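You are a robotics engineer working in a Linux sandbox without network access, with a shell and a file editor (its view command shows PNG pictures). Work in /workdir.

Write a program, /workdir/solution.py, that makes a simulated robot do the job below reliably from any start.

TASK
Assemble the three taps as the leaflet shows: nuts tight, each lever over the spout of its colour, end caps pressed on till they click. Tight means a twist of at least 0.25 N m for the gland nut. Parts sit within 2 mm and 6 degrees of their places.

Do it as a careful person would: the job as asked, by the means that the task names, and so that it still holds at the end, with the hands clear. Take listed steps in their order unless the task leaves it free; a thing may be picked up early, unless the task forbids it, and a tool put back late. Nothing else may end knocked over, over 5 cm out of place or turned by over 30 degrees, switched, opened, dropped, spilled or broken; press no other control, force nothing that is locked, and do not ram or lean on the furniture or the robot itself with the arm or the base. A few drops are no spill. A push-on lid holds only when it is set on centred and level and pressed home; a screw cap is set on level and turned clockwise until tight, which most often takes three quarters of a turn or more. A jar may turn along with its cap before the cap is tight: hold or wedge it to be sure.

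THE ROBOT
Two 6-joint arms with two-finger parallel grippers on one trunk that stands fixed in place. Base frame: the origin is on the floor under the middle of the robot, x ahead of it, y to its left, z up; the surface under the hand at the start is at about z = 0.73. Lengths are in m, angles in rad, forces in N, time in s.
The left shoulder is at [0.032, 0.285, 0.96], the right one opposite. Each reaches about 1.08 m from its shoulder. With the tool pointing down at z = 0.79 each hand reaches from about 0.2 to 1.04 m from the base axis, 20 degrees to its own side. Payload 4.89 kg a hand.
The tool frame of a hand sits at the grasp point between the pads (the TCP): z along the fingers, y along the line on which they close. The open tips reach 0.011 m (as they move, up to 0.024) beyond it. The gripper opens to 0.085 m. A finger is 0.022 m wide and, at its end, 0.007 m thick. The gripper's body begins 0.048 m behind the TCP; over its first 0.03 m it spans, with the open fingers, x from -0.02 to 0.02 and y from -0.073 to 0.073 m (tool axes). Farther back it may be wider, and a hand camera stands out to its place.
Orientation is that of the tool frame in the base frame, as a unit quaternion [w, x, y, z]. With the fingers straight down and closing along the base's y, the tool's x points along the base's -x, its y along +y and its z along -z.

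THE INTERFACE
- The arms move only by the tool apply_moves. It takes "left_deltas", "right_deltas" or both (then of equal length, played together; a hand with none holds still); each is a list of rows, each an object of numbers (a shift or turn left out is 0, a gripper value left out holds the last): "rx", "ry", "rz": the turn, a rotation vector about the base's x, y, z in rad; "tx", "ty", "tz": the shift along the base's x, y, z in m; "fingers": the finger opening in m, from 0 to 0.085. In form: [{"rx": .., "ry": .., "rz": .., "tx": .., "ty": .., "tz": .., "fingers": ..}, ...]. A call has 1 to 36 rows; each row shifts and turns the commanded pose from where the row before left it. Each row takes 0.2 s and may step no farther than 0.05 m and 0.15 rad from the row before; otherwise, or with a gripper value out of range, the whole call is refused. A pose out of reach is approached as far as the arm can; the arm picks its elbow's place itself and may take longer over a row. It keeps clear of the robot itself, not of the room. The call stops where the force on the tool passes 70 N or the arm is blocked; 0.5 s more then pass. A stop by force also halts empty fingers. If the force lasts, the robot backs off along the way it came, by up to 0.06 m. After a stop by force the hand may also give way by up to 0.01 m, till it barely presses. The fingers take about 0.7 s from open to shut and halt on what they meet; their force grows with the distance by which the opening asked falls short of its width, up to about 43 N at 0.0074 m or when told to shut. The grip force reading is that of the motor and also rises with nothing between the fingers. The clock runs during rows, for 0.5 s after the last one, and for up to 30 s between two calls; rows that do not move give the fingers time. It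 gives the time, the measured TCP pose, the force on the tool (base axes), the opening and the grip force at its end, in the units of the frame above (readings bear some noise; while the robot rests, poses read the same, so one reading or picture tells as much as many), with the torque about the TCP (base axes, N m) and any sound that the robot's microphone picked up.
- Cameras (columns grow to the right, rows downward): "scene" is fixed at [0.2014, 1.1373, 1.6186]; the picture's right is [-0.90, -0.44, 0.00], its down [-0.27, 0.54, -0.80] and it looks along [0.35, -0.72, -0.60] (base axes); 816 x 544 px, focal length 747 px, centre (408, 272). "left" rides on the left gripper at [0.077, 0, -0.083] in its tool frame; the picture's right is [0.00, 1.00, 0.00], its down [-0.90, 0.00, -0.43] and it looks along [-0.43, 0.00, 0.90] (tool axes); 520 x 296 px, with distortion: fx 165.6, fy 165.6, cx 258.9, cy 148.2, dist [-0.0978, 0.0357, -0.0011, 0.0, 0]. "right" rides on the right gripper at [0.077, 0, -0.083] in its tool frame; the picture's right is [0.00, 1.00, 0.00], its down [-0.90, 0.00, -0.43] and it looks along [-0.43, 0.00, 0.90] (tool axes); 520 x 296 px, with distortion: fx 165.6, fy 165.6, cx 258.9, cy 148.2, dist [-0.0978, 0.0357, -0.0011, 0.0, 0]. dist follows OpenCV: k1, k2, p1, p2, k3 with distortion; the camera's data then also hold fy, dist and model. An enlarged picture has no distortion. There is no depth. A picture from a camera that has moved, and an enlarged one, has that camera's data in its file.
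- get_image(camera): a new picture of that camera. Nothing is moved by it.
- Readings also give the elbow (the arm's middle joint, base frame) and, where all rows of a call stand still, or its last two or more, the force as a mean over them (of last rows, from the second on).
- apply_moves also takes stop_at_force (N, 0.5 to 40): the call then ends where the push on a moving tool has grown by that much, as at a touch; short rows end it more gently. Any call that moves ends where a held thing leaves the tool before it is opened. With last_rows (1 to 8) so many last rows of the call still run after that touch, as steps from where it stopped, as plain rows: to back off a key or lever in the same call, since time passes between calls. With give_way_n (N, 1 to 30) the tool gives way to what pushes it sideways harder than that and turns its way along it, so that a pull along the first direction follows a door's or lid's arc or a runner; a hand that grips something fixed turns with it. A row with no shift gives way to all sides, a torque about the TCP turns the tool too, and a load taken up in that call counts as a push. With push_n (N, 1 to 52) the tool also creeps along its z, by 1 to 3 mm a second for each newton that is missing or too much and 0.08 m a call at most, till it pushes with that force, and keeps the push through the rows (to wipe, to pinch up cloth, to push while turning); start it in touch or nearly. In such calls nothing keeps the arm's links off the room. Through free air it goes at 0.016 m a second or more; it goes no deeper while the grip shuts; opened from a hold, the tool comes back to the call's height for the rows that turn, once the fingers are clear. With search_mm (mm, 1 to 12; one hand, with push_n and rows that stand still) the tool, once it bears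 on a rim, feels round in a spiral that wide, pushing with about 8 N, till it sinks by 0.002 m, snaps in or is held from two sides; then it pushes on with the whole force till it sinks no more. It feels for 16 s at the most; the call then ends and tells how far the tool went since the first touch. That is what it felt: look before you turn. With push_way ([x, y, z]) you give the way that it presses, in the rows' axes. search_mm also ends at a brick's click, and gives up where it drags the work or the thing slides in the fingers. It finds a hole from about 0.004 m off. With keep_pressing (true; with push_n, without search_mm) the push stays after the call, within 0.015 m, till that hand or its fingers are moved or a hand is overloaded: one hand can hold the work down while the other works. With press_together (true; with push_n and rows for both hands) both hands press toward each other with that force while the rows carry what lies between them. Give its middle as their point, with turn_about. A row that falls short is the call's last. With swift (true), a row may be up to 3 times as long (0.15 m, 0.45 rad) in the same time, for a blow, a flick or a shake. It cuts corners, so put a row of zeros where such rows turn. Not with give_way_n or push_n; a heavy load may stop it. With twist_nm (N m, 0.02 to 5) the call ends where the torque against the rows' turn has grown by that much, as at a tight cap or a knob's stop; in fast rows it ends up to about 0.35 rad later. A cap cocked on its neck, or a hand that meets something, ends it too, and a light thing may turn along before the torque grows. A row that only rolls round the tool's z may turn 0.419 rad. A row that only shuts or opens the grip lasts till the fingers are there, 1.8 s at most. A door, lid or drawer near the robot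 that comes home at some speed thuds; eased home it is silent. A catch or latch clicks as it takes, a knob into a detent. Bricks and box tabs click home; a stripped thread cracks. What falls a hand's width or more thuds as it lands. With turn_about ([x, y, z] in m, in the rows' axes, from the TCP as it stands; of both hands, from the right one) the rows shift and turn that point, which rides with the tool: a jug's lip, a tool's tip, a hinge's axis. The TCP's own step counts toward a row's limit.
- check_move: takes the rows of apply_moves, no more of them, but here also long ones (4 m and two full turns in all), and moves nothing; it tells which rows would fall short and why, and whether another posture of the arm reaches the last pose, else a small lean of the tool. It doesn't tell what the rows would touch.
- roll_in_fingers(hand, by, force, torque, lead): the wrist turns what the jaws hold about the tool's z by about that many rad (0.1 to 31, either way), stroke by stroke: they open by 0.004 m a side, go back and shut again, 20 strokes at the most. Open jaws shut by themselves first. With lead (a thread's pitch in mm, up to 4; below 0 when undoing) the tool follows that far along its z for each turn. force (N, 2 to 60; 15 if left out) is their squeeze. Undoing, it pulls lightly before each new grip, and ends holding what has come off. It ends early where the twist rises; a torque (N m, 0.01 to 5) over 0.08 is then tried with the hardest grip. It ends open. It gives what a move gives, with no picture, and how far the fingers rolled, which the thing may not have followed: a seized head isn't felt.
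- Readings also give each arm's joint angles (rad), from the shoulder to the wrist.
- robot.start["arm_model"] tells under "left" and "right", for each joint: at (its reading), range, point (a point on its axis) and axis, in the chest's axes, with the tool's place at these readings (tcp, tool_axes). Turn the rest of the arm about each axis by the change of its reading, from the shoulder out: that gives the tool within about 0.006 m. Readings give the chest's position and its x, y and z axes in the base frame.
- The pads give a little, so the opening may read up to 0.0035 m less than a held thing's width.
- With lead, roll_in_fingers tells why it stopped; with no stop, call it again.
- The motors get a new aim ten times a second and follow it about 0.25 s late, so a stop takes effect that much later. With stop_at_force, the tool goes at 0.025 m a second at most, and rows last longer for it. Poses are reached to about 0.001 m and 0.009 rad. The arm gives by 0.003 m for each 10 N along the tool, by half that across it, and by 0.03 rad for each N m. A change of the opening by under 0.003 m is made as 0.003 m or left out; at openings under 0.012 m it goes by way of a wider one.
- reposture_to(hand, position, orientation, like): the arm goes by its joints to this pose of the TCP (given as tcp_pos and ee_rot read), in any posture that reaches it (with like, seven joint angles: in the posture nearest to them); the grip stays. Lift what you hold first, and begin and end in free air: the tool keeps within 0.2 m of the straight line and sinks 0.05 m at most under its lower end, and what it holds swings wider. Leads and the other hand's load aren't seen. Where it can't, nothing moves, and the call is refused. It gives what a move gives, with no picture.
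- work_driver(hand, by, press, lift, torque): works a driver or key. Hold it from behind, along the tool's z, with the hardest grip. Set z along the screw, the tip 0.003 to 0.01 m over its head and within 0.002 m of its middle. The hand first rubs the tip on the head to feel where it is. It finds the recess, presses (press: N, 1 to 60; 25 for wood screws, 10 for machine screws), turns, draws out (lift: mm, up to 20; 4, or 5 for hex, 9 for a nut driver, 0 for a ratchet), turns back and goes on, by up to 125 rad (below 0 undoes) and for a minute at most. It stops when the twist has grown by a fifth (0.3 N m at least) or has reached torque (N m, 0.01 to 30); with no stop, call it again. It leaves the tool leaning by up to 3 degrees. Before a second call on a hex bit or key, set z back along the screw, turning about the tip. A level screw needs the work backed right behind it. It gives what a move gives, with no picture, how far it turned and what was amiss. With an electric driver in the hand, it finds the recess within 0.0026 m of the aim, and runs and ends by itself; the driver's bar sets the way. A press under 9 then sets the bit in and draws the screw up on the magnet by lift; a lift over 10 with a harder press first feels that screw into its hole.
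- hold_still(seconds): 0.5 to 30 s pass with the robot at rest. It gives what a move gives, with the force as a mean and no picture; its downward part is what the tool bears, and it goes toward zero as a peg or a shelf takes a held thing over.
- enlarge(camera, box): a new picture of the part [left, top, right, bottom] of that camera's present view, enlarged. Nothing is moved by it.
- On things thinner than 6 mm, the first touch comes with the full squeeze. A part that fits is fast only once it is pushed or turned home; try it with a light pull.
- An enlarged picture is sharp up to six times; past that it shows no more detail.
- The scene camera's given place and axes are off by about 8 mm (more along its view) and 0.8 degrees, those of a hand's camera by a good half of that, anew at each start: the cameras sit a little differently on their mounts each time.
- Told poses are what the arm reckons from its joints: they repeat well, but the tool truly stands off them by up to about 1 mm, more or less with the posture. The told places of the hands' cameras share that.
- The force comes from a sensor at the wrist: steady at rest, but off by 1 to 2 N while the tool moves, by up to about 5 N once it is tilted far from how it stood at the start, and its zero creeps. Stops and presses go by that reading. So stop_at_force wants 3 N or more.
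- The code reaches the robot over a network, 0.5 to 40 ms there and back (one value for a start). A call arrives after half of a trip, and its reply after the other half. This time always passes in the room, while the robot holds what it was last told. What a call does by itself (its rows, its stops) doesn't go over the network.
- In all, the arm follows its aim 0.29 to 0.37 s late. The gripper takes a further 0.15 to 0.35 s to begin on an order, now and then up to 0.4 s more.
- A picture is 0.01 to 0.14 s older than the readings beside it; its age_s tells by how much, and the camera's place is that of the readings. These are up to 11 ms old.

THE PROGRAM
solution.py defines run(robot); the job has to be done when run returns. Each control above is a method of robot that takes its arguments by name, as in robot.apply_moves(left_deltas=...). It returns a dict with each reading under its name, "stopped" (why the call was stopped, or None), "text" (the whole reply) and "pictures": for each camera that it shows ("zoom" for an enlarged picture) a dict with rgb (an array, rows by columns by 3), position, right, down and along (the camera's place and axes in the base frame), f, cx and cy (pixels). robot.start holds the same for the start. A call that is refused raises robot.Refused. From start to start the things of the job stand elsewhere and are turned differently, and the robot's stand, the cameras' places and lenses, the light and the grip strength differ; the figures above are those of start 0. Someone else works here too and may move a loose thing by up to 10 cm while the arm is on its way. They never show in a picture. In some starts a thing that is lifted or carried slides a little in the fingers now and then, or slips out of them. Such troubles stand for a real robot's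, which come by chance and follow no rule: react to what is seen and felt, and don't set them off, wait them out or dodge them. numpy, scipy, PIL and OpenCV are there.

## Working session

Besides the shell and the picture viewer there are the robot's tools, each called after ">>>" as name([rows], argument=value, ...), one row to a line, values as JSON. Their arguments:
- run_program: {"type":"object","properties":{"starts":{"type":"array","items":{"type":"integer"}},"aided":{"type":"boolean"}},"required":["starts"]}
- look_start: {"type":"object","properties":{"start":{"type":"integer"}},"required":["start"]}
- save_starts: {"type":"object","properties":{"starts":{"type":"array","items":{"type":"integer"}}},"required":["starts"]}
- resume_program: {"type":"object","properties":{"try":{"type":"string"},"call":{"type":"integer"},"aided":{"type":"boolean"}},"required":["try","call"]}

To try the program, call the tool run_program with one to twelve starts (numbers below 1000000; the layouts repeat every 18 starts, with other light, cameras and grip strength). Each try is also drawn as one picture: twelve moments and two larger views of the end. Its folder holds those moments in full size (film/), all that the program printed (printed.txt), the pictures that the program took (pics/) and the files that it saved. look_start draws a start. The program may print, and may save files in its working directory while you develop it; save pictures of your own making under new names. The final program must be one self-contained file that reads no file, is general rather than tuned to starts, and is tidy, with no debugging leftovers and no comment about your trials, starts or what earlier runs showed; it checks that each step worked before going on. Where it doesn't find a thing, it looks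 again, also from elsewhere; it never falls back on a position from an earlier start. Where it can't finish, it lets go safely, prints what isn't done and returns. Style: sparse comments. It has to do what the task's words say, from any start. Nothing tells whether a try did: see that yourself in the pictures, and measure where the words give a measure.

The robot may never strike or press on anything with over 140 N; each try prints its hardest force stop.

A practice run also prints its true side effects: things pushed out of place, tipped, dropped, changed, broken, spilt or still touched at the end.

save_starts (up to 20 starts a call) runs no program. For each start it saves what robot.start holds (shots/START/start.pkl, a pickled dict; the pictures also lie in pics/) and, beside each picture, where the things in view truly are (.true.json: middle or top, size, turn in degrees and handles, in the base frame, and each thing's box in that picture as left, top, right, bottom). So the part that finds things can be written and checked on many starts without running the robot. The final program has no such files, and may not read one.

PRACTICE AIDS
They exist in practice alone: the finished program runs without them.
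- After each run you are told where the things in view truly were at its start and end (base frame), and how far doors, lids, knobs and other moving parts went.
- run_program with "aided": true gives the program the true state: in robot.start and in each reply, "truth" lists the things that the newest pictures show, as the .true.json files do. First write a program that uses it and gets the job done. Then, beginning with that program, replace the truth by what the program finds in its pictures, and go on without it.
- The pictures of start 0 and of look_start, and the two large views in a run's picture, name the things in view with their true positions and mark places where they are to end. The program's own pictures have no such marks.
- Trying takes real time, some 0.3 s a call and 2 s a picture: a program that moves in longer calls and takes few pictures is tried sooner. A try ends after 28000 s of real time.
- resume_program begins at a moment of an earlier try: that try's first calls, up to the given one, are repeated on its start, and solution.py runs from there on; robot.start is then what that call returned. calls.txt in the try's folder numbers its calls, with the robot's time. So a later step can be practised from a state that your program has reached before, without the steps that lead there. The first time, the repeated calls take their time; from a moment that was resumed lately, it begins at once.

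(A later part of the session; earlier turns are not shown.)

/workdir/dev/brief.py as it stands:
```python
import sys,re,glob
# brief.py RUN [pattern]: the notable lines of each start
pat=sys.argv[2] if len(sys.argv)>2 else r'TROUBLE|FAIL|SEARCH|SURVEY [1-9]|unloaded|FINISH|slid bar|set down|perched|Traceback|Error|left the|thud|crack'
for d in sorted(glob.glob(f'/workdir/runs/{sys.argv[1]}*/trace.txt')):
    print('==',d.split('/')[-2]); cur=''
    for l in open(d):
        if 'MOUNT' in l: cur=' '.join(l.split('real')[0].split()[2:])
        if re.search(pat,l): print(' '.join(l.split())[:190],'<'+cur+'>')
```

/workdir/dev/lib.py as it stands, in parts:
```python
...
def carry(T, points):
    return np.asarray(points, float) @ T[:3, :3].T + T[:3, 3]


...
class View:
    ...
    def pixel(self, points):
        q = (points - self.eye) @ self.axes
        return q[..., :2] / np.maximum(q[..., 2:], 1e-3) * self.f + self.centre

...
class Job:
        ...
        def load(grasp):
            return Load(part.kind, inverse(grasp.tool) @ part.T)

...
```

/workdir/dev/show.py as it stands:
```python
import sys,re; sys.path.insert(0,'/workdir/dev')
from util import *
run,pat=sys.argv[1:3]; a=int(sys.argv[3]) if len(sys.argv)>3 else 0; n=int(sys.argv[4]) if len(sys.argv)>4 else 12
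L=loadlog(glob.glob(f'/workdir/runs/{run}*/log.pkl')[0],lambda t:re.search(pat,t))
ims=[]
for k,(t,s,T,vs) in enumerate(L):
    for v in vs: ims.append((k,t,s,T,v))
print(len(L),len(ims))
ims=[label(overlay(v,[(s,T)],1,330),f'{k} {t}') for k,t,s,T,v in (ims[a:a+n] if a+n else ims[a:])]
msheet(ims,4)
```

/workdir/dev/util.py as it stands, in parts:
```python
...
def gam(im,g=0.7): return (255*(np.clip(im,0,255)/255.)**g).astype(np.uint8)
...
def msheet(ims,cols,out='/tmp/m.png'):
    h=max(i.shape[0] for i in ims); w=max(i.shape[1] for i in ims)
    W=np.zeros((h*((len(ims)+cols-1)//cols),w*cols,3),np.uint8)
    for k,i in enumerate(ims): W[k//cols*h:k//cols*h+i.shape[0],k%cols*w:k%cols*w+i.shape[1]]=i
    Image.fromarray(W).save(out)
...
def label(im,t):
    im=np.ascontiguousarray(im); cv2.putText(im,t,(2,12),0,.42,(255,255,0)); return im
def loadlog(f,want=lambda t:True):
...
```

>>> run_program(starts=[168,186,171,189,162,163,165,166,167,174,169,170])

```text
start 168: the program ran to its end; ended at 1890 s after 806 calls; force stops 0; side effects: none; picture: runs/025_start168/film.png
truly, at the start (base frame, m): tap bar middle [0.849, 0.084, 0.782], turned -3.0 degrees; tap cartridge middle [0.823, 0.355, 0.774], turned -17.0 degrees; sealing ring middle [0.978, 0.402, 0.742], turned -148.0 degrees; chrome collar middle [0.937, -0.02, 0.743], turned -91.0 degrees; white lever middle [0.796, -0.116, 0.745], turned -124.0 degrees; tap cartridge middle [1.007, 0.578, 0.774], turned 88.0 degrees; sealing ring middle [0.861, 0.632, 0.742], turned -145.0 degrees; chrome collar middle [0.874, -0.087, 0.743], turned -100.0 degrees; orange lever middle [0.918, -0.228, 0.745], turned -4.0 degrees; tap cartridge middle [0.918, 0.533, 0.774], turned 27.0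 degrees; sealing ring middle [0.865, 0.546, 0.742], turned 76.0 degrees; chrome collar middle [1.014, -0.081, 0.743], turned -111.0 degrees; blue lever middle [0.904, 0.215, 0.745], turned 171.0 degrees; gland nut middle [0.766, 0.287, 0.748], turned 65.0 degrees; end cap middle [0.688, 0.198, 0.743], turned 173.0 degrees; gland nut middle [0.713, 0.476, 0.748], turned -48.0 degrees
truly, at the end (base frame, m): tap bar middle [0.795, 0.105, 0.782], turned 1.0 degrees; tap cartridge middle [0.7, 0.121, 0.835], turned 2.0 degrees; sealing ring middle [0.89, 0.124, 0.831], turned -179.0 degrees; chrome collar middle [0.794, 0.122, 0.844], turned -61.0 degrees; white lever middle [0.701, 0.102, 0.857], turned 1.0 degrees; sealing ring middle [0.794, 0.122, 0.83], turned 178.0 degrees; chrome collar middle [0.699, 0.121, 0.843], turned -88.0 degrees; orange lever middle [0.795, 0.103, 0.857], turned -178.0 degrees; chrome collar middle [0.889, 0.124, 0.844], turned -87.0 degrees; blue lever middle [0.889, 0.104, 0.858], turned -1.0 degrees; gland nut middle [0.89, 0.122, 0.828], turned 73.0 degrees; end cap middle [0.7, 0.121, 0.869], turned -141.0 degrees; gland nut middle [0.7, 0.12, 0.827], turned -60.0 degrees; end cap middle [0.794, 0.122, 0.87], turned -22.0 degrees; gland nut middle [0.795, 0.121, 0.828], turned 144.0 degrees; end cap middle [0.889, 0.124, 0.871], turned 167.0 degrees

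start 186: the program ran to its end; ended at 2164 s after 975 calls; force stops 0; side effects: none; picture: runs/025_start186/film.png
truly, at the start (base frame, m): tap bar middle [0.849, 0.084, 0.782], turned -3.0 degrees; tap cartridge middle [0.823, 0.355, 0.774], turned -17.0 degrees; sealing ring middle [0.978, 0.402, 0.742], turned -148.0 degrees; chrome collar middle [0.937, -0.021, 0.743], turned -91.0 degrees; white lever middle [0.796, -0.116, 0.745], turned -125.0 degrees; tap cartridge middle [1.007, 0.578, 0.774], turned 88.0 degrees; sealing ring middle [0.861, 0.632, 0.742], turned -145.0 degrees; chrome collar middle [0.873, -0.088, 0.743], turned -100.0 degrees; orange lever middle [0.918, -0.229, 0.745], turned -4.0 degrees; tap cartridge middle [0.918, 0.533, 0.774], turned 27.0 degrees; sealing ring middle [0.866, 0.546, 0.742], turned 76.0 degrees; chrome collar middle [1.014, -0.081, 0.743], turned -111.0 degrees; blue lever middle [0.904, 0.215, 0.745], turned 170.0 degrees; gland nut middle [0.766, 0.287, 0.748], turned 65.0 degrees; end cap middle [0.688, 0.198, 0.743], turned 173.0 degrees; gland nut middle [0.713, 0.476, 0.748], turned -48.0 degrees
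truly, at the end (base frame, m): tap bar middle [0.792, 0.107, 0.781], turned 0.0 degrees; tap cartridge middle [0.696, 0.121, 0.834], turned -1.0 degrees; sealing ring middle [0.887, 0.122, 0.83], turned 177.0 degrees; chrome collar middle [0.792, 0.122, 0.842], turned -93.0 degrees; white lever middle [0.695, 0.102, 0.855], turned -2.0 degrees; sealing ring middle [0.792, 0.122, 0.829], turned 169.0 degrees; chrome collar middle [0.696, 0.121, 0.842], turned -89.0 degrees; orange lever middle [0.791, 0.103, 0.856], turned -1.0 degrees; sealing ring middle [0.697, 0.121, 0.828], turned 40.0 degrees; chrome collar middle [0.887, 0.122, 0.843], turned -90.0 degrees; blue lever middle [0.886, 0.103, 0.857], turned -1.0 degrees; gland nut middle [0.886, 0.122, 0.827], turned -5.0 degrees; end cap middle [0.696, 0.121, 0.868], turned -125.0 degrees; gland nut middle [0.696, 0.121, 0.826], turned -139.0 degrees; end cap middle [0.791, 0.122, 0.869], turned -12.0 degrees; gland nut middle [0.791, 0.122, 0.827], turned 72.0 degrees

start 171: the program ran to its end; ended at 1376 s after 639 calls; force stops 0; side effects: none; picture: runs/025_start171/film.png
truly, at the start (base frame, m): tap bar middle [0.658, 0.361, 0.782], turned 82.0 degrees; tap cartridge middle [0.811, 0.322, 0.774], turned 92.0 degrees; sealing ring middle [0.772, 0.458, 0.742], turned 126.0 degrees; chrome collar middle [0.805, 0.025, 0.743], turned -90.0 degrees; white lever middle [0.724, -0.054, 0.745], turned -41.0 degrees; tap cartridge middle [0.778, 0.693, 0.774], turned 79.0 degrees; sealing ring middle [0.649, 0.641, 0.742], turned -34.0 degrees; chrome collar middle [0.821, -0.069, 0.743], turned -128.0 degrees; orange lever middle [0.652, -0.227, 0.743], turned 43.0 degrees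; tap cartridge middle [0.949, 0.562, 0.742], turned -97.0 degrees; sealing ring middle [0.796, 0.63, 0.742], turned -86.0 degrees; chrome collar middle [0.868, 0.086, 0.743], turned -92.0 degrees; blue lever middle [0.721, 0.026, 0.745], turned -55.0 degrees; gland nut middle [0.513, 0.524, 0.745], turned 3.0 degrees; end cap middle [0.635, 0.11, 0.743], turned -167.0 degrees; gland nut middle [0.519, 0.609, 0.746], turned -48.0 degrees
truly, at the end (base frame, m): tap bar middle [0.657, 0.361, 0.782], turned 82.0 degrees; tap cartridge middle [0.63, 0.27, 0.836], turned 81.0 degrees; sealing ring middle [0.642, 0.364, 0.83], turned 85.0 degrees; chrome collar middle [0.629, 0.269, 0.844], turned -68.0 degrees; white lever middle [0.649, 0.267, 0.857], turned 81.0 degrees; tap cartridge middle [0.642, 0.364, 0.836], turned 83.0 degrees; sealing ring middle [0.63, 0.269, 0.83], turned -58.0 degrees; chrome collar middle [0.655, 0.457, 0.843], turned -90.0 degrees; orange lever middle [0.661, 0.362, 0.856], turned 83.0 degrees; tap cartridge middle [0.655, 0.457, 0.836], turned -101.0 degrees; sealing ring middle [0.656, 0.457, 0.83], turned -111.0 degrees; chrome collar middle [0.642, 0.364, 0.843], turned -68.0 degrees; blue lever middle [0.674, 0.453, 0.857], turned 78.0 degrees; gland nut middle [0.643, 0.363, 0.828], turned -57.0 degrees; end cap middle [0.63, 0.27, 0.87], turned -144.0 degrees; gland nut middle [0.656, 0.457, 0.828], turned -100.0 degrees

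start 189: the program ran to its end; ended at 1290 s after 586 calls; force stops 0; side effects: none; picture: runs/025_start189/film.png
truly, at the start (base frame, m): tap bar middle [0.658, 0.361, 0.782], turned 82.0 degrees; tap cartridge middle [0.811, 0.322, 0.774], turned 92.0 degrees; sealing ring middle [0.772, 0.458, 0.742], turned 126.0 degrees; chrome collar middle [0.805, 0.025, 0.743], turned -90.0 degrees; white lever middle [0.724, -0.054, 0.745], turned -41.0 degrees; tap cartridge middle [0.778, 0.693, 0.774], turned 79.0 degrees; sealing ring middle [0.649, 0.641, 0.742], turned -34.0 degrees; chrome collar middle [0.821, -0.069, 0.743], turned -128.0 degrees; orange lever middle [0.652, -0.227, 0.743], turned 43.0 degrees; tap cartridge middle [0.949, 0.562, 0.742], turned -97.0 degrees; sealing ring middle [0.796, 0.63, 0.742], turned -86.0 degrees; chrome collar middle [0.868, 0.086, 0.743], turned -92.0 degrees; blue lever middle [0.721, 0.026, 0.745], turned -55.0 degrees; gland nut middle [0.513, 0.524, 0.745], turned 3.0 degrees; end cap middle [0.635, 0.11, 0.743], turned -167.0 degrees; gland nut middle [0.519, 0.609, 0.746], turned -48.0 degrees
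truly, at the end (base frame, m): tap bar middle [0.658, 0.361, 0.782], turned 82.0 degrees; tap cartridge middle [0.631, 0.27, 0.836], turned 80.0 degrees; sealing ring middle [0.644, 0.364, 0.83], turned 75.0 degrees; chrome collar middle [0.63, 0.27, 0.843], turned -68.0 degrees; white lever middle [0.649, 0.267, 0.857], turned 80.0 degrees; tap cartridge middle [0.643, 0.364, 0.836], turned 81.0 degrees; sealing ring middle [0.631, 0.27, 0.83], turned -43.0 degrees; chrome collar middle [0.655, 0.458, 0.843], turned -97.0 degrees; orange lever middle [0.662, 0.36, 0.857], turned 81.0 degrees; tap cartridge middle [0.656, 0.458, 0.836], turned -101.0 degrees; sealing ring middle [0.656, 0.458, 0.83], turned -114.0 degrees; chrome collar middle [0.644, 0.364, 0.843], turned -69.0 degrees; blue lever middle [0.675, 0.454, 0.857], turned 79.0 degrees; gland nut middle [0.63, 0.269, 0.828], turned -61.0 degrees; end cap middle [0.631, 0.27, 0.87], turned -144.0 degrees; gland nut middle [0.643, 0.363, 0.828], turned -104.0 degrees

start 162: the program ran to its end; ended at 1435 s after 625 calls; force stops 0; side effects: none; picture: runs/025_start162/film.png
truly, at the start (base frame, m): tap bar middle [0.739, 0.136, 0.782], turned -70.0 degrees; tap cartridge middle [0.778, 0.352, 0.774], turned 159.0 degrees; sealing ring middle [0.889, 0.269, 0.742], turned 49.0 degrees; chrome collar middle [0.75, -0.072, 0.743], turned -93.0 degrees; white lever middle [0.715, -0.173, 0.745], turned -80.0 degrees; tap cartridge middle [0.932, 0.406, 0.774], turned -155.0 degrees; sealing ring middle [0.806, 0.575, 0.742], turned 37.0 degrees; chrome collar middle [0.892, -0.141, 0.743], turned -53.0 degrees; orange lever middle [0.704, -0.25, 0.745], turned 27.0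 degrees; tap cartridge middle [0.853, 0.485, 0.774], turned 80.0 degrees; sealing ring middle [0.728, 0.555, 0.742], turned 85.0 degrees; chrome collar middle [0.887, -0.329, 0.743], turned -47.0 degrees; blue lever middle [0.908, -0.031, 0.745], turned 3.0 degrees; gland nut middle [0.593, 0.383, 0.748], turned -46.0 degrees; end cap middle [0.645, -0.079, 0.743], turned -91.0 degrees; gland nut middle [0.66, 0.476, 0.748], turned -104.0 degrees
truly, at the end (base frame, m): tap bar middle [0.739, 0.136, 0.782], turned -70.0 degrees; tap cartridge middle [0.721, 0.23, 0.836], turned 107.0 degrees; sealing ring middle [0.786, 0.051, 0.83], turned 18.0 degrees; chrome collar middle [0.72, 0.23, 0.844], turned -58.0 degrees; white lever middle [0.702, 0.225, 0.857], turned -72.0 degrees; sealing ring middle [0.753, 0.141, 0.83], turned 14.0 degrees; chrome collar middle [0.752, 0.141, 0.843], turned -10.0 degrees; orange lever middle [0.735, 0.134, 0.857], turned -68.0 degrees; tap cartridge middle [0.753, 0.141, 0.836], turned 112.0 degrees; sealing ring middle [0.721, 0.23, 0.83], turned 54.0 degrees; chrome collar middle [0.785, 0.052, 0.843], turned -98.0 degrees; blue lever middle [0.767, 0.045, 0.857], turned -71.0 degrees; gland nut middle [0.721, 0.23, 0.828], turned -99.0 degrees; end cap middle [0.721, 0.23, 0.87], turned -107.0 degrees; gland nut middle [0.753, 0.141, 0.828], turned -177.0 degrees; end cap middle [0.753, 0.141, 0.87], turned 26.0 degrees

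start 163: the program ran to its end; ended at 1411 s after 621 calls; force stops 0; side effects: none; picture: runs/025_start163/film.png
truly, at the start (base frame, m): tap bar middle [0.808, 0.14, 0.782], turned -91.0 degrees; tap cartridge middle [0.92, 0.173, 0.774], turned -162.0 degrees; sealing ring middle [0.788, 0.355, 0.742], turned -91.0 degrees; chrome collar middle [0.922, 0.104, 0.743], turned -108.0 degrees; white lever middle [0.768, -0.141, 0.745], turned -16.0 degrees; tap cartridge middle [0.936, 0.546, 0.774], turned 54.0 degrees; sealing ring middle [0.76, 0.49, 0.742], turned -167.0 degrees; chrome collar middle [0.946, -0.3, 0.743], turned 156.0 degrees; orange lever middle [0.814, -0.286, 0.745], turned -48.0 degrees; tap cartridge middle [0.855, 0.492, 0.774], turned -167.0 degrees; sealing ring middle [0.962, 0.446, 0.742], turned -140.0 degrees; chrome collar middle [0.858, -0.082, 0.743], turned 106.0 degrees; blue lever middle [0.78, -0.074, 0.745], turned -91.0 degrees; gland nut middle [0.648, 0.308, 0.748], turned -116.0 degrees; end cap middle [0.67, -0.051, 0.743], turned 13.0 degrees; gland nut middle [0.696, 0.228, 0.748], turned -92.0 degrees
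truly, at the end (base frame, m): tap bar middle [0.808, 0.14, 0.782], turned -91.0 degrees; tap cartridge middle [0.822, 0.044, 0.836], turned -93.0 degrees; chrome collar middle [0.824, 0.235, 0.844], turned -20.0 degrees; white lever middle [0.806, 0.237, 0.857], turned -94.0 degrees; sealing ring middle [0.825, 0.235, 0.83], turned 173.0 degrees; chrome collar middle [0.821, 0.045, 0.843], turned -167.0 degrees; orange lever middle [0.804, 0.139, 0.857], turned -90.0 degrees; chrome collar middle [0.822, 0.14, 0.844], turned 157.0 degrees; blue lever middle [0.803, 0.046, 0.857], turned -93.0 degrees; gland nut middle [0.823, 0.14, 0.828], turned -113.0 degrees; end cap middle [0.825, 0.235, 0.87], turned 55.0 degrees; gland nut middle [0.821, 0.045, 0.828], turned -155.0 degrees; end cap middle [0.823, 0.139, 0.87], turned -77.0 degrees; gland nut middle [0.825, 0.235, 0.828], turned -151.0 degrees; end cap middle [0.822, 0.044, 0.87], turned -77.0 degrees

start 165: the program ran to its end; ended at 1550 s after 710 calls; force stops 0; side effects: none; picture: runs/025_start165/film.png
truly, at the start (base frame, m): tap bar middle [0.725, 0.19, 0.782], turned -90.0 degrees; tap cartridge middle [0.846, 0.389, 0.774], turned -114.0 degrees; sealing ring middle [0.852, 0.295, 0.742], turned -88.0 degrees; chrome collar middle [0.827, -0.006, 0.743], turned -14.0 degrees; white lever middle [0.701, -0.105, 0.745], turned -90.0 degrees; tap cartridge middle [0.84, 0.456, 0.774], turned -147.0 degrees; sealing ring middle [0.749, 0.412, 0.742], turned -20.0 degrees; chrome collar middle [0.717, -0.269, 0.743], turned 1.0 degrees; orange lever middle [0.741, -0.198, 0.745], turned -30.0 degrees; tap cartridge middle [0.784, 0.727, 0.742], turned -15.0 degrees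; sealing ring middle [0.687, 0.589, 0.742], turned -147.0 degrees; chrome collar middle [0.808, -0.263, 0.743], turned 140.0 degrees; blue lever middle [0.851, 0.184, 0.745], turned 124.0 degrees; gland nut middle [0.506, 0.085, 0.74], turned -142.0 degrees; end cap middle [0.628, 0.007, 0.743], turned 93.0 degrees; gland nut middle [0.512, 0.31, 0.745], turned 16.0 degrees
truly, at the end (base frame, m): tap bar middle [0.725, 0.19, 0.782], turned -90.0 degrees; sealing ring middle [0.74, 0.094, 0.83], turned -96.0 degrees; chrome collar middle [0.739, 0.285, 0.844], turned 0.0 degrees; white lever middle [0.72, 0.285, 0.857], turned -92.0 degrees; sealing ring middle [0.74, 0.189, 0.83], turned -5.0 degrees; chrome collar middle [0.739, 0.19, 0.843], turned 28.0 degrees; orange lever middle [0.721, 0.191, 0.857], turned -94.0 degrees; tap cartridge middle [0.74, 0.094, 0.836], turned -94.0 degrees; sealing ring middle [0.74, 0.285, 0.83], turned -162.0 degrees; chrome collar middle [0.739, 0.094, 0.843], turned 173.0 degrees; blue lever middle [0.72, 0.095, 0.857], turned -94.0 degrees; gland nut middle [0.74, 0.19, 0.828], turned -172.0 degrees; end cap middle [0.74, 0.285, 0.87], turned -156.0 degrees; gland nut middle [0.74, 0.095, 0.828], turned -60.0 degrees; end cap middle [0.74, 0.19, 0.87], turned -66.0 degrees; gland nut middle [0.74, 0.285, 0.828], turned 42.0 degrees

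start 166: the program ran to its end; ended at 1574 s after 678 calls; force stops 0; side effects: none; picture: runs/025_start166/film.png
truly, at the start (base frame, m): tap bar middle [0.725, 0.245, 0.782], turned -89.0 degrees; tap cartridge middle [0.82, 0.45, 0.774], turned -86.0 degrees; sealing ring middle [0.739, 0.454, 0.742], turned 122.0 degrees; chrome collar middle [0.846, 0.037, 0.743], turned -175.0 degrees; white lever middle [0.726, -0.049, 0.745], turned -92.0 degrees; tap cartridge middle [0.871, 0.56, 0.774], turned -9.0 degrees; sealing ring middle [0.655, 0.634, 0.742], turned -37.0 degrees; chrome collar middle [0.876, -0.135, 0.743], turned 87.0 degrees; orange lever middle [0.733, -0.219, 0.744], turned -102.0 degrees; tap cartridge middle [0.872, 0.467, 0.774], turned -168.0 degrees; sealing ring middle [0.792, 0.573, 0.742], turned 43.0 degrees; chrome collar middle [0.75, -0.111, 0.743], turned 37.0 degrees; blue lever middle [0.681, 0.034, 0.745], turned -88.0 degrees; gland nut middle [0.517, 0.357, 0.746], turned 31.0 degrees; end cap middle [0.601, 0.027, 0.743], turned -89.0 degrees; gland nut middle [0.589, 0.399, 0.748], turned 140.0 degrees
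truly, at the end (base frame, m): tap bar middle [0.725, 0.245, 0.782], turned -89.0 degrees; tap cartridge middle [0.738, 0.339, 0.836], turned -90.0 degrees; sealing ring middle [0.739, 0.245, 0.83], turned 170.0 degrees; chrome collar middle [0.739, 0.245, 0.843], turned 172.0 degrees; white lever middle [0.719, 0.339, 0.857], turned -90.0 degrees; tap cartridge middle [0.742, 0.15, 0.836], turned -89.0 degrees; sealing ring middle [0.739, 0.34, 0.83], turned -52.0 degrees; chrome collar middle [0.742, 0.149, 0.843], turned 88.0 degrees; orange lever middle [0.721, 0.245, 0.857], turned -89.0 degrees; tap cartridge middle [0.74, 0.245, 0.836], turned 90.0 degrees; sealing ring middle [0.743, 0.149, 0.83], turned 0.0 degrees; chrome collar middle [0.738, 0.34, 0.844], turned 83.0 degrees; blue lever middle [0.723, 0.149, 0.857], turned -89.0 degrees; gland nut middle [0.74, 0.245, 0.828], turned -49.0 degrees; end cap middle [0.738, 0.339, 0.87], turned -42.0 degrees; gland nut middle [0.738, 0.34, 0.828], turned 152.0 degrees

start 167: the program ran to its end; ended at 1741 s after 764 calls; force stops 0; side effects: none; picture: runs/025_start167/film.png
truly, at the start (base frame, m): tap bar middle [0.825, 0.14, 0.782], turned -90.0 degrees; tap cartridge middle [0.807, 0.339, 0.774], turned 59.0 degrees; sealing ring middle [0.945, 0.124, 0.742], turned -66.0 degrees; chrome collar middle [0.938, -0.043, 0.743], turned -128.0 degrees; white lever middle [0.844, -0.157, 0.745], turned -5.0 degrees; tap cartridge middle [0.892, 0.477, 0.774], turned -86.0 degrees; sealing ring middle [0.914, 0.593, 0.742], turned -20.0 degrees; chrome collar middle [0.896, -0.323, 0.743], turned -152.0 degrees; orange lever middle [0.783, -0.226, 0.745], turned 167.0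 degrees; tap cartridge middle [0.748, 0.494, 0.774], turned -91.0 degrees; sealing ring middle [0.908, 0.534, 0.742], turned 166.0 degrees; chrome collar middle [0.973, -0.176, 0.743], turned -25.0 degrees; blue lever middle [0.876, -0.077, 0.745], turned 9.0 degrees; gland nut middle [0.711, 0.305, 0.748], turned 119.0 degrees; end cap middle [0.695, -0.075, 0.743], turned -90.0 degrees; gland nut middle [0.638, 0.352, 0.748], turned 63.0 degrees
truly, at the end (base frame, m): tap bar middle [0.825, 0.14, 0.782], turned -90.0 degrees; chrome collar middle [0.84, 0.235, 0.844], turned -89.0 degrees; white lever middle [0.821, 0.236, 0.857], turned -91.0 degrees; tap cartridge middle [0.84, 0.045, 0.836], turned -92.0 degrees; sealing ring middle [0.84, 0.14, 0.83], turned -65.0 degrees; chrome collar middle [0.84, 0.045, 0.843], turned 156.0 degrees; orange lever middle [0.821, 0.141, 0.857], turned -92.0 degrees; tap cartridge middle [0.84, 0.235, 0.836], turned -91.0 degrees; sealing ring middle [0.841, 0.235, 0.83], turned 149.0 degrees; chrome collar middle [0.84, 0.141, 0.844], turned 12.0 degrees; blue lever middle [0.82, 0.046, 0.857], turned -92.0 degrees; gland nut middle [0.84, 0.045, 0.828], turned 36.0 degrees; end cap middle [0.84, 0.235, 0.87], turned -33.0 degrees; gland nut middle [0.84, 0.235, 0.828], turned 93.0 degrees; end cap middle [0.84, 0.14, 0.87], turned -75.0 degrees; gland nut middle [0.84, 0.14, 0.828], turned -123.0 degrees

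start 174: the program ran to its end; ended at 1575 s after 693 calls; force stops 0; side effects: none; picture: runs/025_start174/film.png
truly, at the start (base frame, m): tap bar middle [0.72, 0.164, 0.782], turned -90.0 degrees; tap cartridge middle [0.818, 0.263, 0.774], turned 130.0 degrees; sealing ring middle [0.829, 0.359, 0.742], turned -105.0 degrees; chrome collar middle [0.854, 0.087, 0.743], turned 156.0 degrees; white lever middle [0.709, -0.139, 0.745], turned -74.0 degrees; tap cartridge middle [0.954, 0.506, 0.742], turned 101.0 degrees; sealing ring middle [0.707, 0.399, 0.742], turned -127.0 degrees; chrome collar middle [0.713, -0.299, 0.742], turned 82.0 degrees; orange lever middle [0.635, -0.227, 0.745], turned -167.0 degrees; tap cartridge middle [0.794, 0.471, 0.774], turned 67.0 degrees; sealing ring middle [0.871, 0.305, 0.742], turned -31.0 degrees; chrome collar middle [0.837, -0.28, 0.743], turned 162.0 degrees; blue lever middle [0.848, 0.004, 0.745], turned -58.0 degrees; gland nut middle [0.57, 0.358, 0.748], turned -162.0 degrees; end cap middle [0.623, -0.006, 0.743], turned 75.0 degrees; gland nut middle [0.567, 0.291, 0.748], turned 179.0 degrees
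truly, at the end (base frame, m): tap bar middle [0.72, 0.164, 0.782], turned -90.0 degrees; tap cartridge middle [0.735, 0.164, 0.836], turned 87.0 degrees; sealing ring middle [0.736, 0.163, 0.83], turned -123.0 degrees; chrome collar middle [0.735, 0.259, 0.843], turned -147.0 degrees; white lever middle [0.716, 0.26, 0.857], turned -92.0 degrees; chrome collar middle [0.734, 0.069, 0.843], turned 54.0 degrees; orange lever middle [0.716, 0.164, 0.857], turned -93.0 degrees; sealing ring middle [0.735, 0.069, 0.83], turned -60.0 degrees; chrome collar middle [0.735, 0.164, 0.843], turned -137.0 degrees; blue lever middle [0.716, 0.069, 0.857], turned -90.0 degrees; gland nut middle [0.735, 0.259, 0.828], turned -174.0 degrees; end cap middle [0.735, 0.259, 0.87], turned 146.0 degrees; gland nut middle [0.735, 0.164, 0.828], turned 109.0 degrees; end cap middle [0.735, 0.164, 0.87], turned -105.0 degrees; gland nut middle [0.735, 0.069, 0.828], turned -148.0 degrees; end cap middle [0.735, 0.069, 0.87], turned -153.0 degrees

start 169: the program ran to its end; ended at 1507 s after 656 calls; force stops 0; side effects: none; picture: runs/025_start169/film.png
truly, at the start (base frame, m): tap bar middle [0.819, 0.177, 0.782], turned -92.0 degrees; tap cartridge middle [0.864, 0.368, 0.774], turned -3.0 degrees; sealing ring middle [0.947, 0.37, 0.742], turned -93.0 degrees; chrome collar middle [0.939, 0.173, 0.743], turned -141.0 degrees; white lever middle [0.76, -0.108, 0.745], turned -147.0 degrees; tap cartridge middle [0.77, 0.452, 0.774], turned -47.0 degrees; sealing ring middle [0.818, 0.646, 0.739], turned -15.0 degrees; chrome collar middle [0.835, -0.109, 0.743], turned 117.0 degrees; orange lever middle [0.76, -0.27, 0.745], turned -44.0 degrees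; tap cartridge middle [0.958, 0.495, 0.774], turned -59.0 degrees; sealing ring middle [0.855, 0.549, 0.742], turned -7.0 degrees; chrome collar middle [0.87, -0.237, 0.743], turned 25.0 degrees; blue lever middle [0.929, 0.013, 0.745], turned 38.0 degrees; gland nut middle [0.7, 0.176, 0.748], turned -13.0 degrees; end cap middle [0.683, -0.035, 0.743], turned -92.0 degrees; gland nut middle [0.673, 0.44, 0.748], turned 166.0 degrees
truly, at the end (base frame, m): tap bar middle [0.819, 0.177, 0.782], turned -92.0 degrees; tap cartridge middle [0.834, 0.177, 0.836], turned -92.0 degrees; sealing ring middle [0.833, 0.177, 0.83], turned -115.0 degrees; chrome collar middle [0.836, 0.272, 0.843], turned -97.0 degrees; white lever middle [0.817, 0.274, 0.857], turned -96.0 degrees; tap cartridge middle [0.836, 0.272, 0.836], turned -95.0 degrees; sealing ring middle [0.831, 0.082, 0.83], turned -140.0 degrees; chrome collar middle [0.833, 0.177, 0.843], turned 139.0 degrees; orange lever middle [0.814, 0.178, 0.857], turned -92.0 degrees; sealing ring middle [0.837, 0.272, 0.83], turned -30.0 degrees; chrome collar middle [0.83, 0.082, 0.843], turned 31.0 degrees; blue lever middle [0.812, 0.083, 0.857], turned -93.0 degrees; gland nut middle [0.834, 0.176, 0.828], turned -83.0 degrees; end cap middle [0.836, 0.272, 0.87], turned -47.0 degrees; gland nut middle [0.837, 0.271, 0.828], turned 117.0 degrees; end cap middle [0.834, 0.177, 0.87], turned -132.0 degrees

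start 170: the program ran to its end; ended at 2042 s after 924 calls; force stops 0; side effects: none; picture: runs/025_start170/film.png
truly, at the start (base frame, m): tap bar middle [0.777, 0.189, 0.782], turned -91.0 degrees; tap cartridge middle [0.894, 0.247, 0.774], turned 152.0 degrees; sealing ring middle [0.824, 0.407, 0.742], turned -158.0 degrees; chrome collar middle [0.879, 0.032, 0.743], turned 118.0 degrees; white lever middle [0.771, -0.094, 0.745], turned -158.0 degrees; tap cartridge middle [0.927, 0.496, 0.774], turned -177.0 degrees; sealing ring middle [0.918, 0.299, 0.742], turned 51.0 degrees; chrome collar middle [0.911, 0.112, 0.743], turned 53.0 degrees; orange lever middle [0.895, -0.231, 0.745], turned 100.0 degrees; tap cartridge middle [0.734, 0.459, 0.774], turned -127.0 degrees; sealing ring middle [0.799, 0.594, 0.742], turned 49.0 degrees; chrome collar middle [0.752, -0.281, 0.741], turned 25.0 degrees; blue lever middle [0.799, -0.022, 0.745], turned -105.0 degrees; gland nut middle [0.627, 0.112, 0.748], turned 13.0 degrees; end cap middle [0.674, 0.055, 0.743], turned -15.0 degrees; gland nut middle [0.615, 0.286, 0.748], turned -77.0 degrees
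truly, at the end (base frame, m): tap bar middle [0.777, 0.189, 0.782], turned -91.0 degrees; tap cartridge middle [0.794, 0.284, 0.836], turned 89.0 degrees; sealing ring middle [0.791, 0.189, 0.83], turned 149.0 degrees; chrome collar middle [0.792, 0.189, 0.844], turned 71.0 degrees; white lever middle [0.774, 0.285, 0.857], turned -93.0 degrees; sealing ring middle [0.79, 0.094, 0.83], turned 25.0 degrees; chrome collar middle [0.793, 0.284, 0.843], turned 82.0 degrees; orange lever middle [0.772, 0.189, 0.857], turned -90.0 degrees; tap cartridge middle [0.79, 0.094, 0.836], turned -92.0 degrees; sealing ring middle [0.794, 0.284, 0.83], turned 23.0 degrees; chrome collar middle [0.789, 0.094, 0.843], turned -11.0 degrees; blue lever middle [0.771, 0.095, 0.857], turned -92.0 degrees; gland nut middle [0.79, 0.094, 0.828], turned -36.0 degrees; end cap middle [0.794, 0.284, 0.87], turned -12.0 degrees; gland nut middle [0.794, 0.284, 0.828], turned -117.0 degrees; end cap middle [0.791, 0.189, 0.87], turned 94.0 degrees
```

```bash
cd /workdir; python3 dev/brief.py 025 'TROUBLE|measured.*FAIL|SURVEY [1-9F]|FINISH|slid bar|perched|Traceback|Error|crack|colours' | sed -e 's/the commanded pose is now the measured one//; s/stopped in row//; s/(left hand)//; s/the left arm was stopped//; s/ taps .*//' | cut -c1-150; grep -l leant runs/025*/trace.txt
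```

```text
== 025_start162
91 colours ['white', 'orange', 'blue'] [ 1.1 35.4 -24.4] [-3.1 -2. -1.6]
1300 TROUBLE Trouble(':  9 : the held thing left the tool; ') <end cap 0>
1429 FINISH [6, 6, 6] real 2017 cpu 212 <end cap 2>
== 025_start163
92 colours ['white', 'orange', 'blue'] [ 4.6 43.1 -21.1] [1.2 1.5 0.6]
1404 FINISH [6, 6, 6] real 1956 cpu 212 <end cap 2>
== 025_start165
91 colours ['white', 'orange', 'blue'] [ 6. 44.9 -19.9] [1.9 2.1 2. ]
1016 TROUBLE Trouble(':  3 : the held thing left the tool; ') <collar 1>
1335 TROUBLE Trouble(':  12 : the held thing left the tool; ') <end cap 0>
1443 TROUBLE Trouble(':  15 : the held thing left the tool; ') <end cap 1>
1544 FINISH [6, 6, 6] real 2134 cpu 256 <end cap 2>
== 025_start166
94 colours ['white', 'orange', 'blue'] [ -0.3 36.4 -26.6] [-4.8 -4.5 -4.3]
714 TROUBLE Missing('no further gland nut is to be seen') <gland nut 2>
806 measured gland nut [763.4 303.6 750.5] tilt4 yaw-0 s0.13 w-0.03 sh1.53 [0.17, 0.02] moved 8.1 FAIL <gland nut 2>
806 TROUBLE Missing('the gland nut is not where it was', array([0.8, 0.3, 0.8])) <gland nut 2>
816 TROUBLE Missing('the gland nut cannot be taken where it lies', array([0.8, 0.2, 0.8])) <gland nut 2>
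852 TROUBLE Missing('the gland nut cannot be taken where it lies', array([0.8, 0.2, 0.8])) <gland nut 2>
886 SURVEY 3 <gland nut 2>
1568 FINISH [6, 6, 6] real 2307 cpu 407 <end cap 2>
== 025_start167
89 colours ['white', 'orange', 'blue'] [ 2.1 42.7 -21.8] [-0.5 -0.4 -1.5]
1255 measured lever [678.6 34.4 757.7] tilt10 yaw-55 s0.35 w-0.06 sh0.74 [0.48, 0.07] moved 7.6 FAIL <lever 0>
1255 TROUBLE Missing('the lever is not where it was', array([0.7, 0. , 0.7])) <lever 0>
1535 TROUBLE Trouble('the end cap is not in the hand as it was') <end cap 0>
1735 FINISH [6, 6, 6] real 2351 cpu 306 <end cap 2>
== 025_start168
94 colours ['white', 'orange', 'blue'] [ 5.3 42. -21. ] [-0. 4.2 5.2]
256 slid bar [-61. 22.4 -0. ] [793.7 121. 825.4] <cartridge 0>
1133 measured collar [927. -27.3 749.4] tilt13 yaw1 s0.14 w-0.10 sh1.08 [0.21, -0.02] moved 11.6 FAIL <collar 1>
1133 TROUBLE Missing('the collar is not where it was', array([ 0.9, -0. , 0.7])) <collar 1>
1494 TROUBLE Trouble('the right arm was stopped:  9 (right hand): the held thing left the tool; ') <lever 1>
1580 TROUBLE Trouble(':  12 : the held thing left the tool; ') <lever 1>
1883 FINISH [6, 6, 6] real 2460 cpu 334 <end cap 2>
== 025_start169
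90 colours ['white', 'orange', 'blue'] [ 4.4 43.6 -21.7] [-0. -0. -0.2]
408 TROUBLE Missing('the sealing ring was missed', array([0.8, 0.6, 0.7])) <sealing ring 2>
1501 FINISH [6, 6, 6] real 2115 cpu 240 <end cap 2>
== 025_start170
87 colours ['white', 'orange', 'blue'] [ -0.2 39.5 -24.6] [-4.8 -4.1 -3.7]
213 TROUBLE Trouble(':  5 : the held thing left the tool; ') <cartridge 0>
566 TROUBLE Missing('the cartridge cannot be taken where it lies', array([0.7, 0.4, 0.7])) <cartridge 2>
1482 measured lever [ 622.1 -190. 752.3] tilt15 yaw111 s0.06 w0.25 sh1.01 [0.07, 0.02] moved 9.1 FAIL <lever 1>
1482 TROUBLE Missing('the lever is not where it was', array([ 0.6, -0.2, 0.7])) <lever 1>
1618 TROUBLE Trouble(':  11 : the held thing left the tool; ') <end cap 1>
1643 measured end cap [ 637.7 -298.4 735.8] tilt177 yaw-180 s0.52 w-0.20 sh0.88 [0.48, 0.45] moved 1.5 FAIL <end cap 1>
1643 TROUBLE Missing('the end cap is not where it was', array([ 0.6, -0.3, 0.7])) <end cap 1>
1808 TROUBLE Trouble('the right arm was stopped:  5 (right hand): the held thing left the tool; ') <end cap 2>
1932 TROUBLE Trouble(':  17 : the held thing left the tool; ') <end cap 2>
2036 FINISH [6, 6, 6] real 2475 cpu 322 <end cap 2>
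== 025_start171
88 colours ['white', 'orange', 'blue'] [ 5.2 50.7 -32.1] [5. 5.1 5.4]
1088 measured lever [720.8 26.6 743.2] tilt1 yaw-55 s1.08 w-0.53 sh1.82 [0.86, 0.82] moved 1.9 FAIL <lever 2>
1088 TROUBLE Missing('the lever is not where it was', array([0.7, 0. , 0.7])) <lever 2>
1112 measured lever [721. 26.8 743.5] tilt1 yaw-55 s1.08 w-0.53 sh1.81 [0.87, 0.82] moved 1.0 FAIL <lever 2>
1112 TROUBLE Missing('the lever is not where it was', array([0.7, 0. , 0.7])) <lever 2>
1123 TROUBLE Missing('no blue lever is to be seen') <lever 2>
1136 SURVEY 2 <lever 2>
1371 FINISH [6, 6, 6] real 2094 cpu 295 <end cap 2>
== 025_start174
92 colours ['white', 'orange', 'blue'] [ 2.1 38.8 -21.6] [-1.1 -1.5 -1. ]
222 TROUBLE Trouble(':  12 : the held thing left the tool; ') <cartridge 0>
343 TROUBLE Trouble('the cartridge is not in the hand as it was') <cartridge 2>
1150 TROUBLE Trouble(':  5 : the held thing left the tool; ') <collar 1>
1358 TROUBLE Trouble(':  17 : the held thing left the tool; ') <lever 1>
1568 FINISH [6, 6, 6] real 2197 cpu 285 <end cap 2>
== 025_start186
91 colours ['white', 'orange', 'blue'] [ 1.1 40.6 -28.3] [-2.5 -0.3 0.5]
251 slid bar [-65.7 24.2 -0. ] [791.9 121.3 824.6] <cartridge 0>
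308 TROUBLE Trouble(':  8 : the held thing left the tool; ') <cartridge 1>
566 TROUBLE Trouble(':  7 : the held thing left the tool; ') <sealing ring 2>
1425 TROUBLE Trouble('the lever is not in the hand as it was') <lever 0>
1484 TROUBLE Missing('the lever cannot be taken where it lies', array([ 0.9, -0.2, 0.7])) <lever 1>
1504 TROUBLE Missing('the lever cannot be taken where it lies', array([ 0.9, -0.2, 0.7])) <lever 1>
1526 TROUBLE Missing('the lever cannot be taken where it lies', array([ 0.9, -0.2, 0.7])) <lever 1>
1555 TROUBLE Missing('the lever cannot be taken where it lies', array([ 0.9, -0.2, 0.7])) <lever 1>
1586 SURVEY 3 <lever 1>
1650 TROUBLE Missing('the lever cannot be taken where it lies', array([ 0.9, -0.2, 0.7])) <lever 1>
1695 TROUBLE Missing('the lever cannot be taken where it lies', array([ 0.9, -0.2, 0.7])) <lever 1>
1722 TROUBLE Missing('the lever cannot be taken where it lies', array([ 0.9, -0.2, 0.7])) <lever 1>
1746 TROUBLE Missing('no orange lever is to be seen') <lever 1>
1773 SURVEY 7 <lever 1>
2157 FINISH [6, 6, 6] real 2890 cpu 622 <end cap 2>
== 025_start189
90 colours ['white', 'orange', 'blue'] [ 3.6 47.7 -32.1] [3. 3.4 3.7]
378 TROUBLE Trouble(':  12 : the held thing left the tool; ') <sealing ring 0>
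1285 FINISH [6, 6, 6] real 1866 cpu 191 <end cap 2>
```

```bash
cd /workdir; sed -n '/MOUNT lever 1/,/MOUNT lever 2/p' runs/025_start168/trace.txt | grep -v -E '^ +[0-9]+ {6}(cart|seal|gland|collar|end)' | cut -c1-170 | grep -E 'MOUNT|measured|pick|held|set down|TROUBLE|thud|seated|lever|unload'; python3 dev/show.py 025_start168 'lever' 0 24
```

```text
  1462 MOUNT lever 1  real 2074 cpu 263
  1480   measured lever [ 916.1 -228.4  744.3] tilt0 yaw-4 s1.07 w0.53 sh1.61 [0.84, 0.83] moved 0.8 
  1480   pick right facing 86 pitch 0 open 40 cost 0.13
  1492   held [ 1.4 -0.2 26.3] d [ 1.4 -0.2  0.2] tilt 0.3 score 0.78
  1494     move z 775.7 F [ 0.6  0.5 -0.8] o 0.0 g 23 ['stopped in row 9 (right hand): the held thing left the tool; the commanded pose is now the measured one']
  1494 TROUBLE Trouble('the right arm was stopped: stopped in row 9 (right hand): the held thing left the tool; the commanded pose is now the measured one') 
  1499   unloaded [ 789.9 -137.2  802.1]
  1507      lever [ 832.1 -184.3  743.9] tilt0 yaw-28 s1.11 w0.34 sh2.12
  1507      lever [903.2 216.2 743.6] tilt0 yaw171 s1.09 w-0.35 sh1.44
  1507      lever [751.7  47.7 752.7] tilt0 yaw-81 s0.73 w0.06 sh1.21
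  1507      lever [894.9  50.3 752.7] tilt0 yaw-80 s0.72 w0.05 sh0.85
  1507      lever [710.7  78.2 752.8] tilt0 yaw163 s0.66 w0.06 sh0.72
  1507      lever [648.8 727.4 739.5] tilt9 yaw-155 s0.60 w-0.12 sh0.38
  1507      lever [790.1 667.  739.1] tilt9 yaw81 s0.60 w0.05 sh1.47
  1507      lever [655.4 260.8 739.4] tilt9 yaw171 s0.60 w0.05 sh0.85
  1507      lever [ 652.1 -119.1  742.7] tilt94 yaw179 s0.55 w0.03 sh1.00
  1507 MOUNT lever 1  real 2126 cpu 286
  1530   measured lever [ 832.  -184.3  744.2] tilt0 yaw-28 s1.08 w0.55 sh1.67 [0.86, 0.82] moved 0.1 
  1530   pick right facing 62 pitch 0 open 40 cost 0.08
  1540   held [-0.8 -0.1 26.5] d [ 0.1 -0.1 -0. ] tilt 0.2 score 0.74
  1544   held [-0.7 -0.4 26.3] d [ 0.1 -0.3 -0.2] tilt 0.7 score 0.77
  1550   set down right lever [ 709.8 -110.3  744. ] tilt0 yaw-64 s1.01 w0.46 sh2.04
  1568   measured lever [ 709.9 -109.6  744.1] tilt0 yaw-64 s1.12 w0.42 sh1.56 [0.89, 0.87] moved 0.7 
  1568   pick left facing -154 pitch 0 open 40 cost 0.20
  1577   held [ 1.9 -1.3 26.1] d [ 1.5 -1.3  0.2] tilt 0.3 score 0.85
  1580     move z 915.5 F [-0.4 -1.  -0.4] o 0.0 g 23 ['heard: thud', 'stopped in row 12 (left hand): the held thing left the tool; the commanded pose is now the measured
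  1580 TROUBLE Trouble('the left arm was stopped: stopped in row 12 (left hand): the held thing left the tool; the commanded pose is now the measured one') 
  1586   unloaded [756.8  -7.1 941.6]
  1596      lever [ 772.1 -114.4  743.4] tilt1 yaw-27 s1.09 w0.40 sh2.18
  1596      lever [903.2 216.2 743.6] tilt0 yaw171 s1.09 w-0.35 sh1.44
  1596      lever [737.8 105.4 752.8] tilt0 yaw102 s0.73 w0.03 sh0.87
  1596      lever [708.7 155.5 752.5] tilt0 yaw-15 s0.67 w-0.03 sh1.12
  1596      lever [654.4 -10.7 743.3] tilt89 yaw-1 s0.67 w0.05 sh1.45
  1596      lever [732.3  50.7 759.5] tilt92 yaw90 s0.62 w0.05 sh1.33
  1596      lever [644.5  72.8 752.8] tilt0 yaw-167 s0.61 w0.05 sh1.23
  1596      lever [648.8 727.4 739.5] tilt9 yaw-155 s0.60 w-0.12 sh0.38
  1596      lever [790.1 667.  739.1] tilt9 yaw81 s0.60 w0.05 sh1.47
  1596      lever [818.5 217.2 744. ] tilt0 yaw-178 s0.60 w0.43 sh0.55
  1596      lever [671.3 156.5 753.2] tilt0 yaw180 s0.60 w0.06 sh1.41
  1596      lever [655.4 260.8 739.4] tilt9 yaw171 s0.60 w0.05 sh0.85
  1596      lever [855.5  53.1 759.4] tilt91 yaw88 s0.60 w0.05 sh1.37
  1596 MOUNT lever 1  real 2203 cpu 315
  1628   measured lever [ 771.9 -113.8  744.2] tilt0 yaw-27 s1.13 w0.46 sh2.26 [0.89, 0.87] moved 0.7 
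  1628   pick left facing -117 pitch 0 open 40 cost 0.14
  1637   held [ 1.4 -1.2 25.9] d [ 2.  -1.2  0.5] tilt 0.4 score 0.82
  1642   held [ 1.1 -1.2 26.1] d [-0.3 -0.1  0.2] tilt 0.4 score 0.82
  1661   seated 1 off [-0.3  0.  -1. ] rot [ 2.1 -0.3  1.4] s1.07 through 0.09
  1661 MOUNT lever 2  real 2253 cpu 317
22 29
```

```bash
cd /workdir; cat > /tmp/t5.py <<'E'
import sys; sys.path.insert(0,'/workdir/dev')
from util import *
L=loadlog('/workdir/runs/025_start168/log.pkl',lambda t:'lever' in t)
print([(k,t) for k,(t,s,T,vs) in enumerate(L)])
ims=[]
for k in (11,13,15,16):
    t,s,T,vs=L[k]
    for v in vs[-1:]:
        ims.append(label(gam(cv2.resize(v.rgb,None,fx=1.5,fy=1.5,interpolation=cv2.INTER_CUBIC)),f'{k} {t}'))
msheet(ims,2)
E
python3 /tmp/t5.py
```

```text
[(0, 'measure lever'), (1, 'held lever'), (2, 'held lever'), (3, 'measure lever'), (4, 'held lever'), (5, 'held lever'), (6, 'seated lever'), (7, 'measure lever'), (8, 'held lever'), (9, 'measure lever'), (10, 'held lever'), (11, 'held lever'), (12, 'measure lever'), (13, 'held lever'), (14, 'measure lever'), (15, 'held lever'), (16, 'held lever'), (17, 'seated lever'), (18, 'measure lever'), (19, 'held lever'), (20, 'held lever'), (21, 'seated lever')]
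```

View /tmp/m.png

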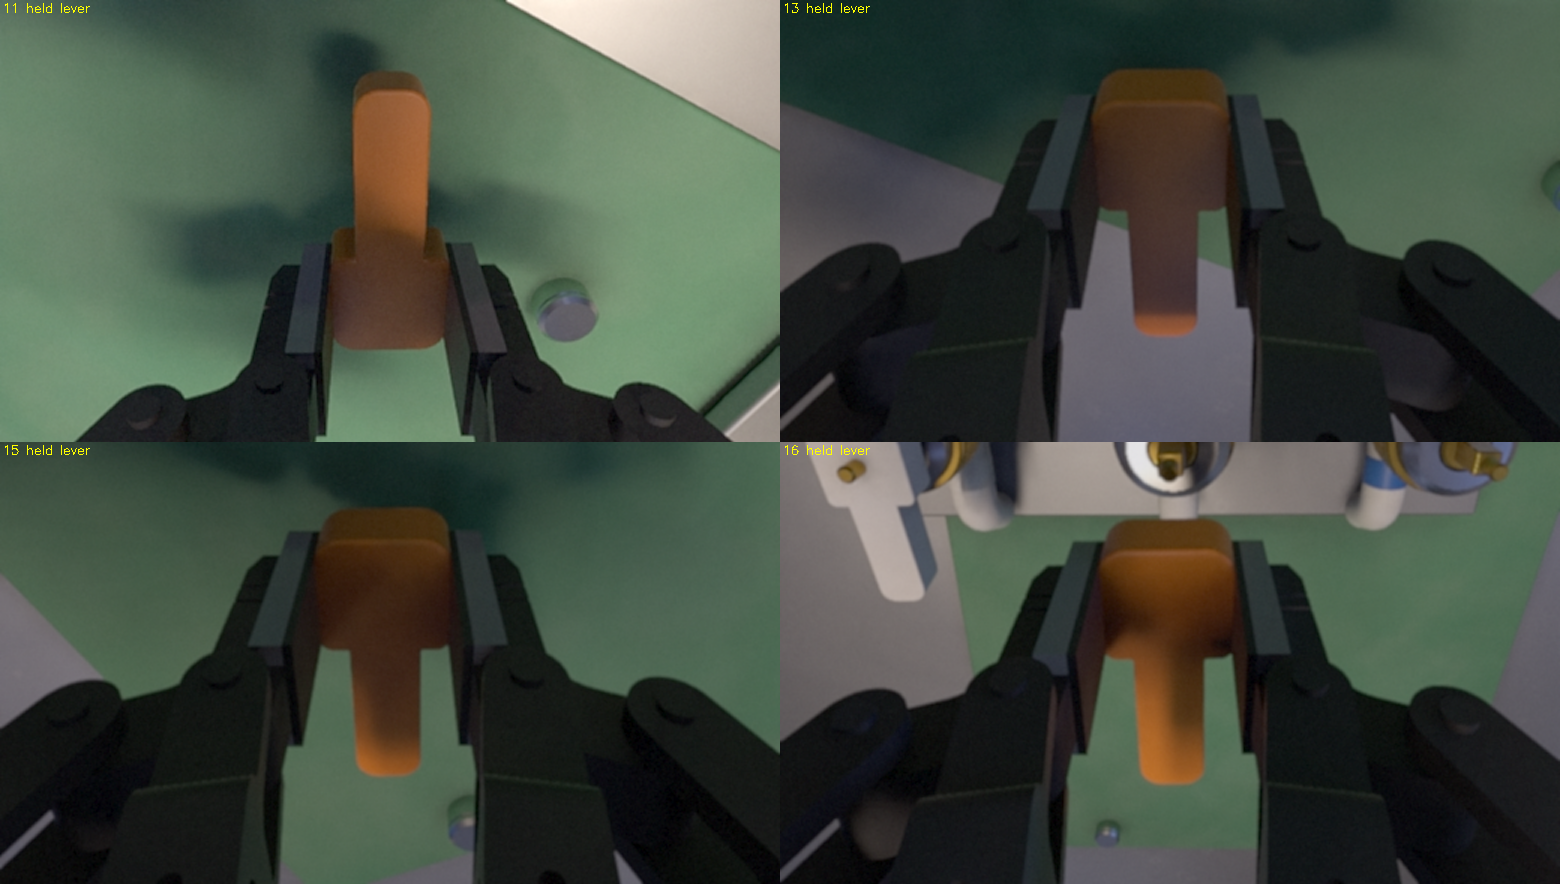

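```bash
cd /workdir; cat > /tmp/t5.py <<'E'
import sys; sys.path.insert(0,'/workdir/dev')
from util import *
L=loadlog('/workdir/runs/025_start168/log.pkl',lambda t:'lever' in t)
ims=[]
for k in (7,12,14):
    t,s,T,vs=L[k]
    for v in vs:
        c=v.pixel(carry(T,LEVERS.middle)); im=v.rgb
        M=np.array([[2.0,0,260-2.0*c[0]],[0,2.0,230-2.0*c[1]]])
        ims.append(label(gam(cv2.warpAffine(im,M,(520,460),flags=cv2.INTER_CUBIC)),f'{k} {t}'))
ims=[ims[i] for i in (0,2,4,1,3,5)]
msheet(ims,3)
E
python3 /tmp/t5.py; python3 -c "
import json;d=json.load(open('/workdir/shots/6/pics/000_scene.true.json'));print([t for t in d['things'] if 'lever' in t['name']][0]); print([k for k in d if k!='things'])"
```

```text
{'name': 'white lever', 'centre': [0.796, -0.116, 0.745], 'size': [0.027, 0.066, 0.014], 'yaw': -125.0, 'tilt': 0, 'foot_top_z': [0.738, 0.751], 'box': [483, 187, 506, 206]}
['time_s']
```

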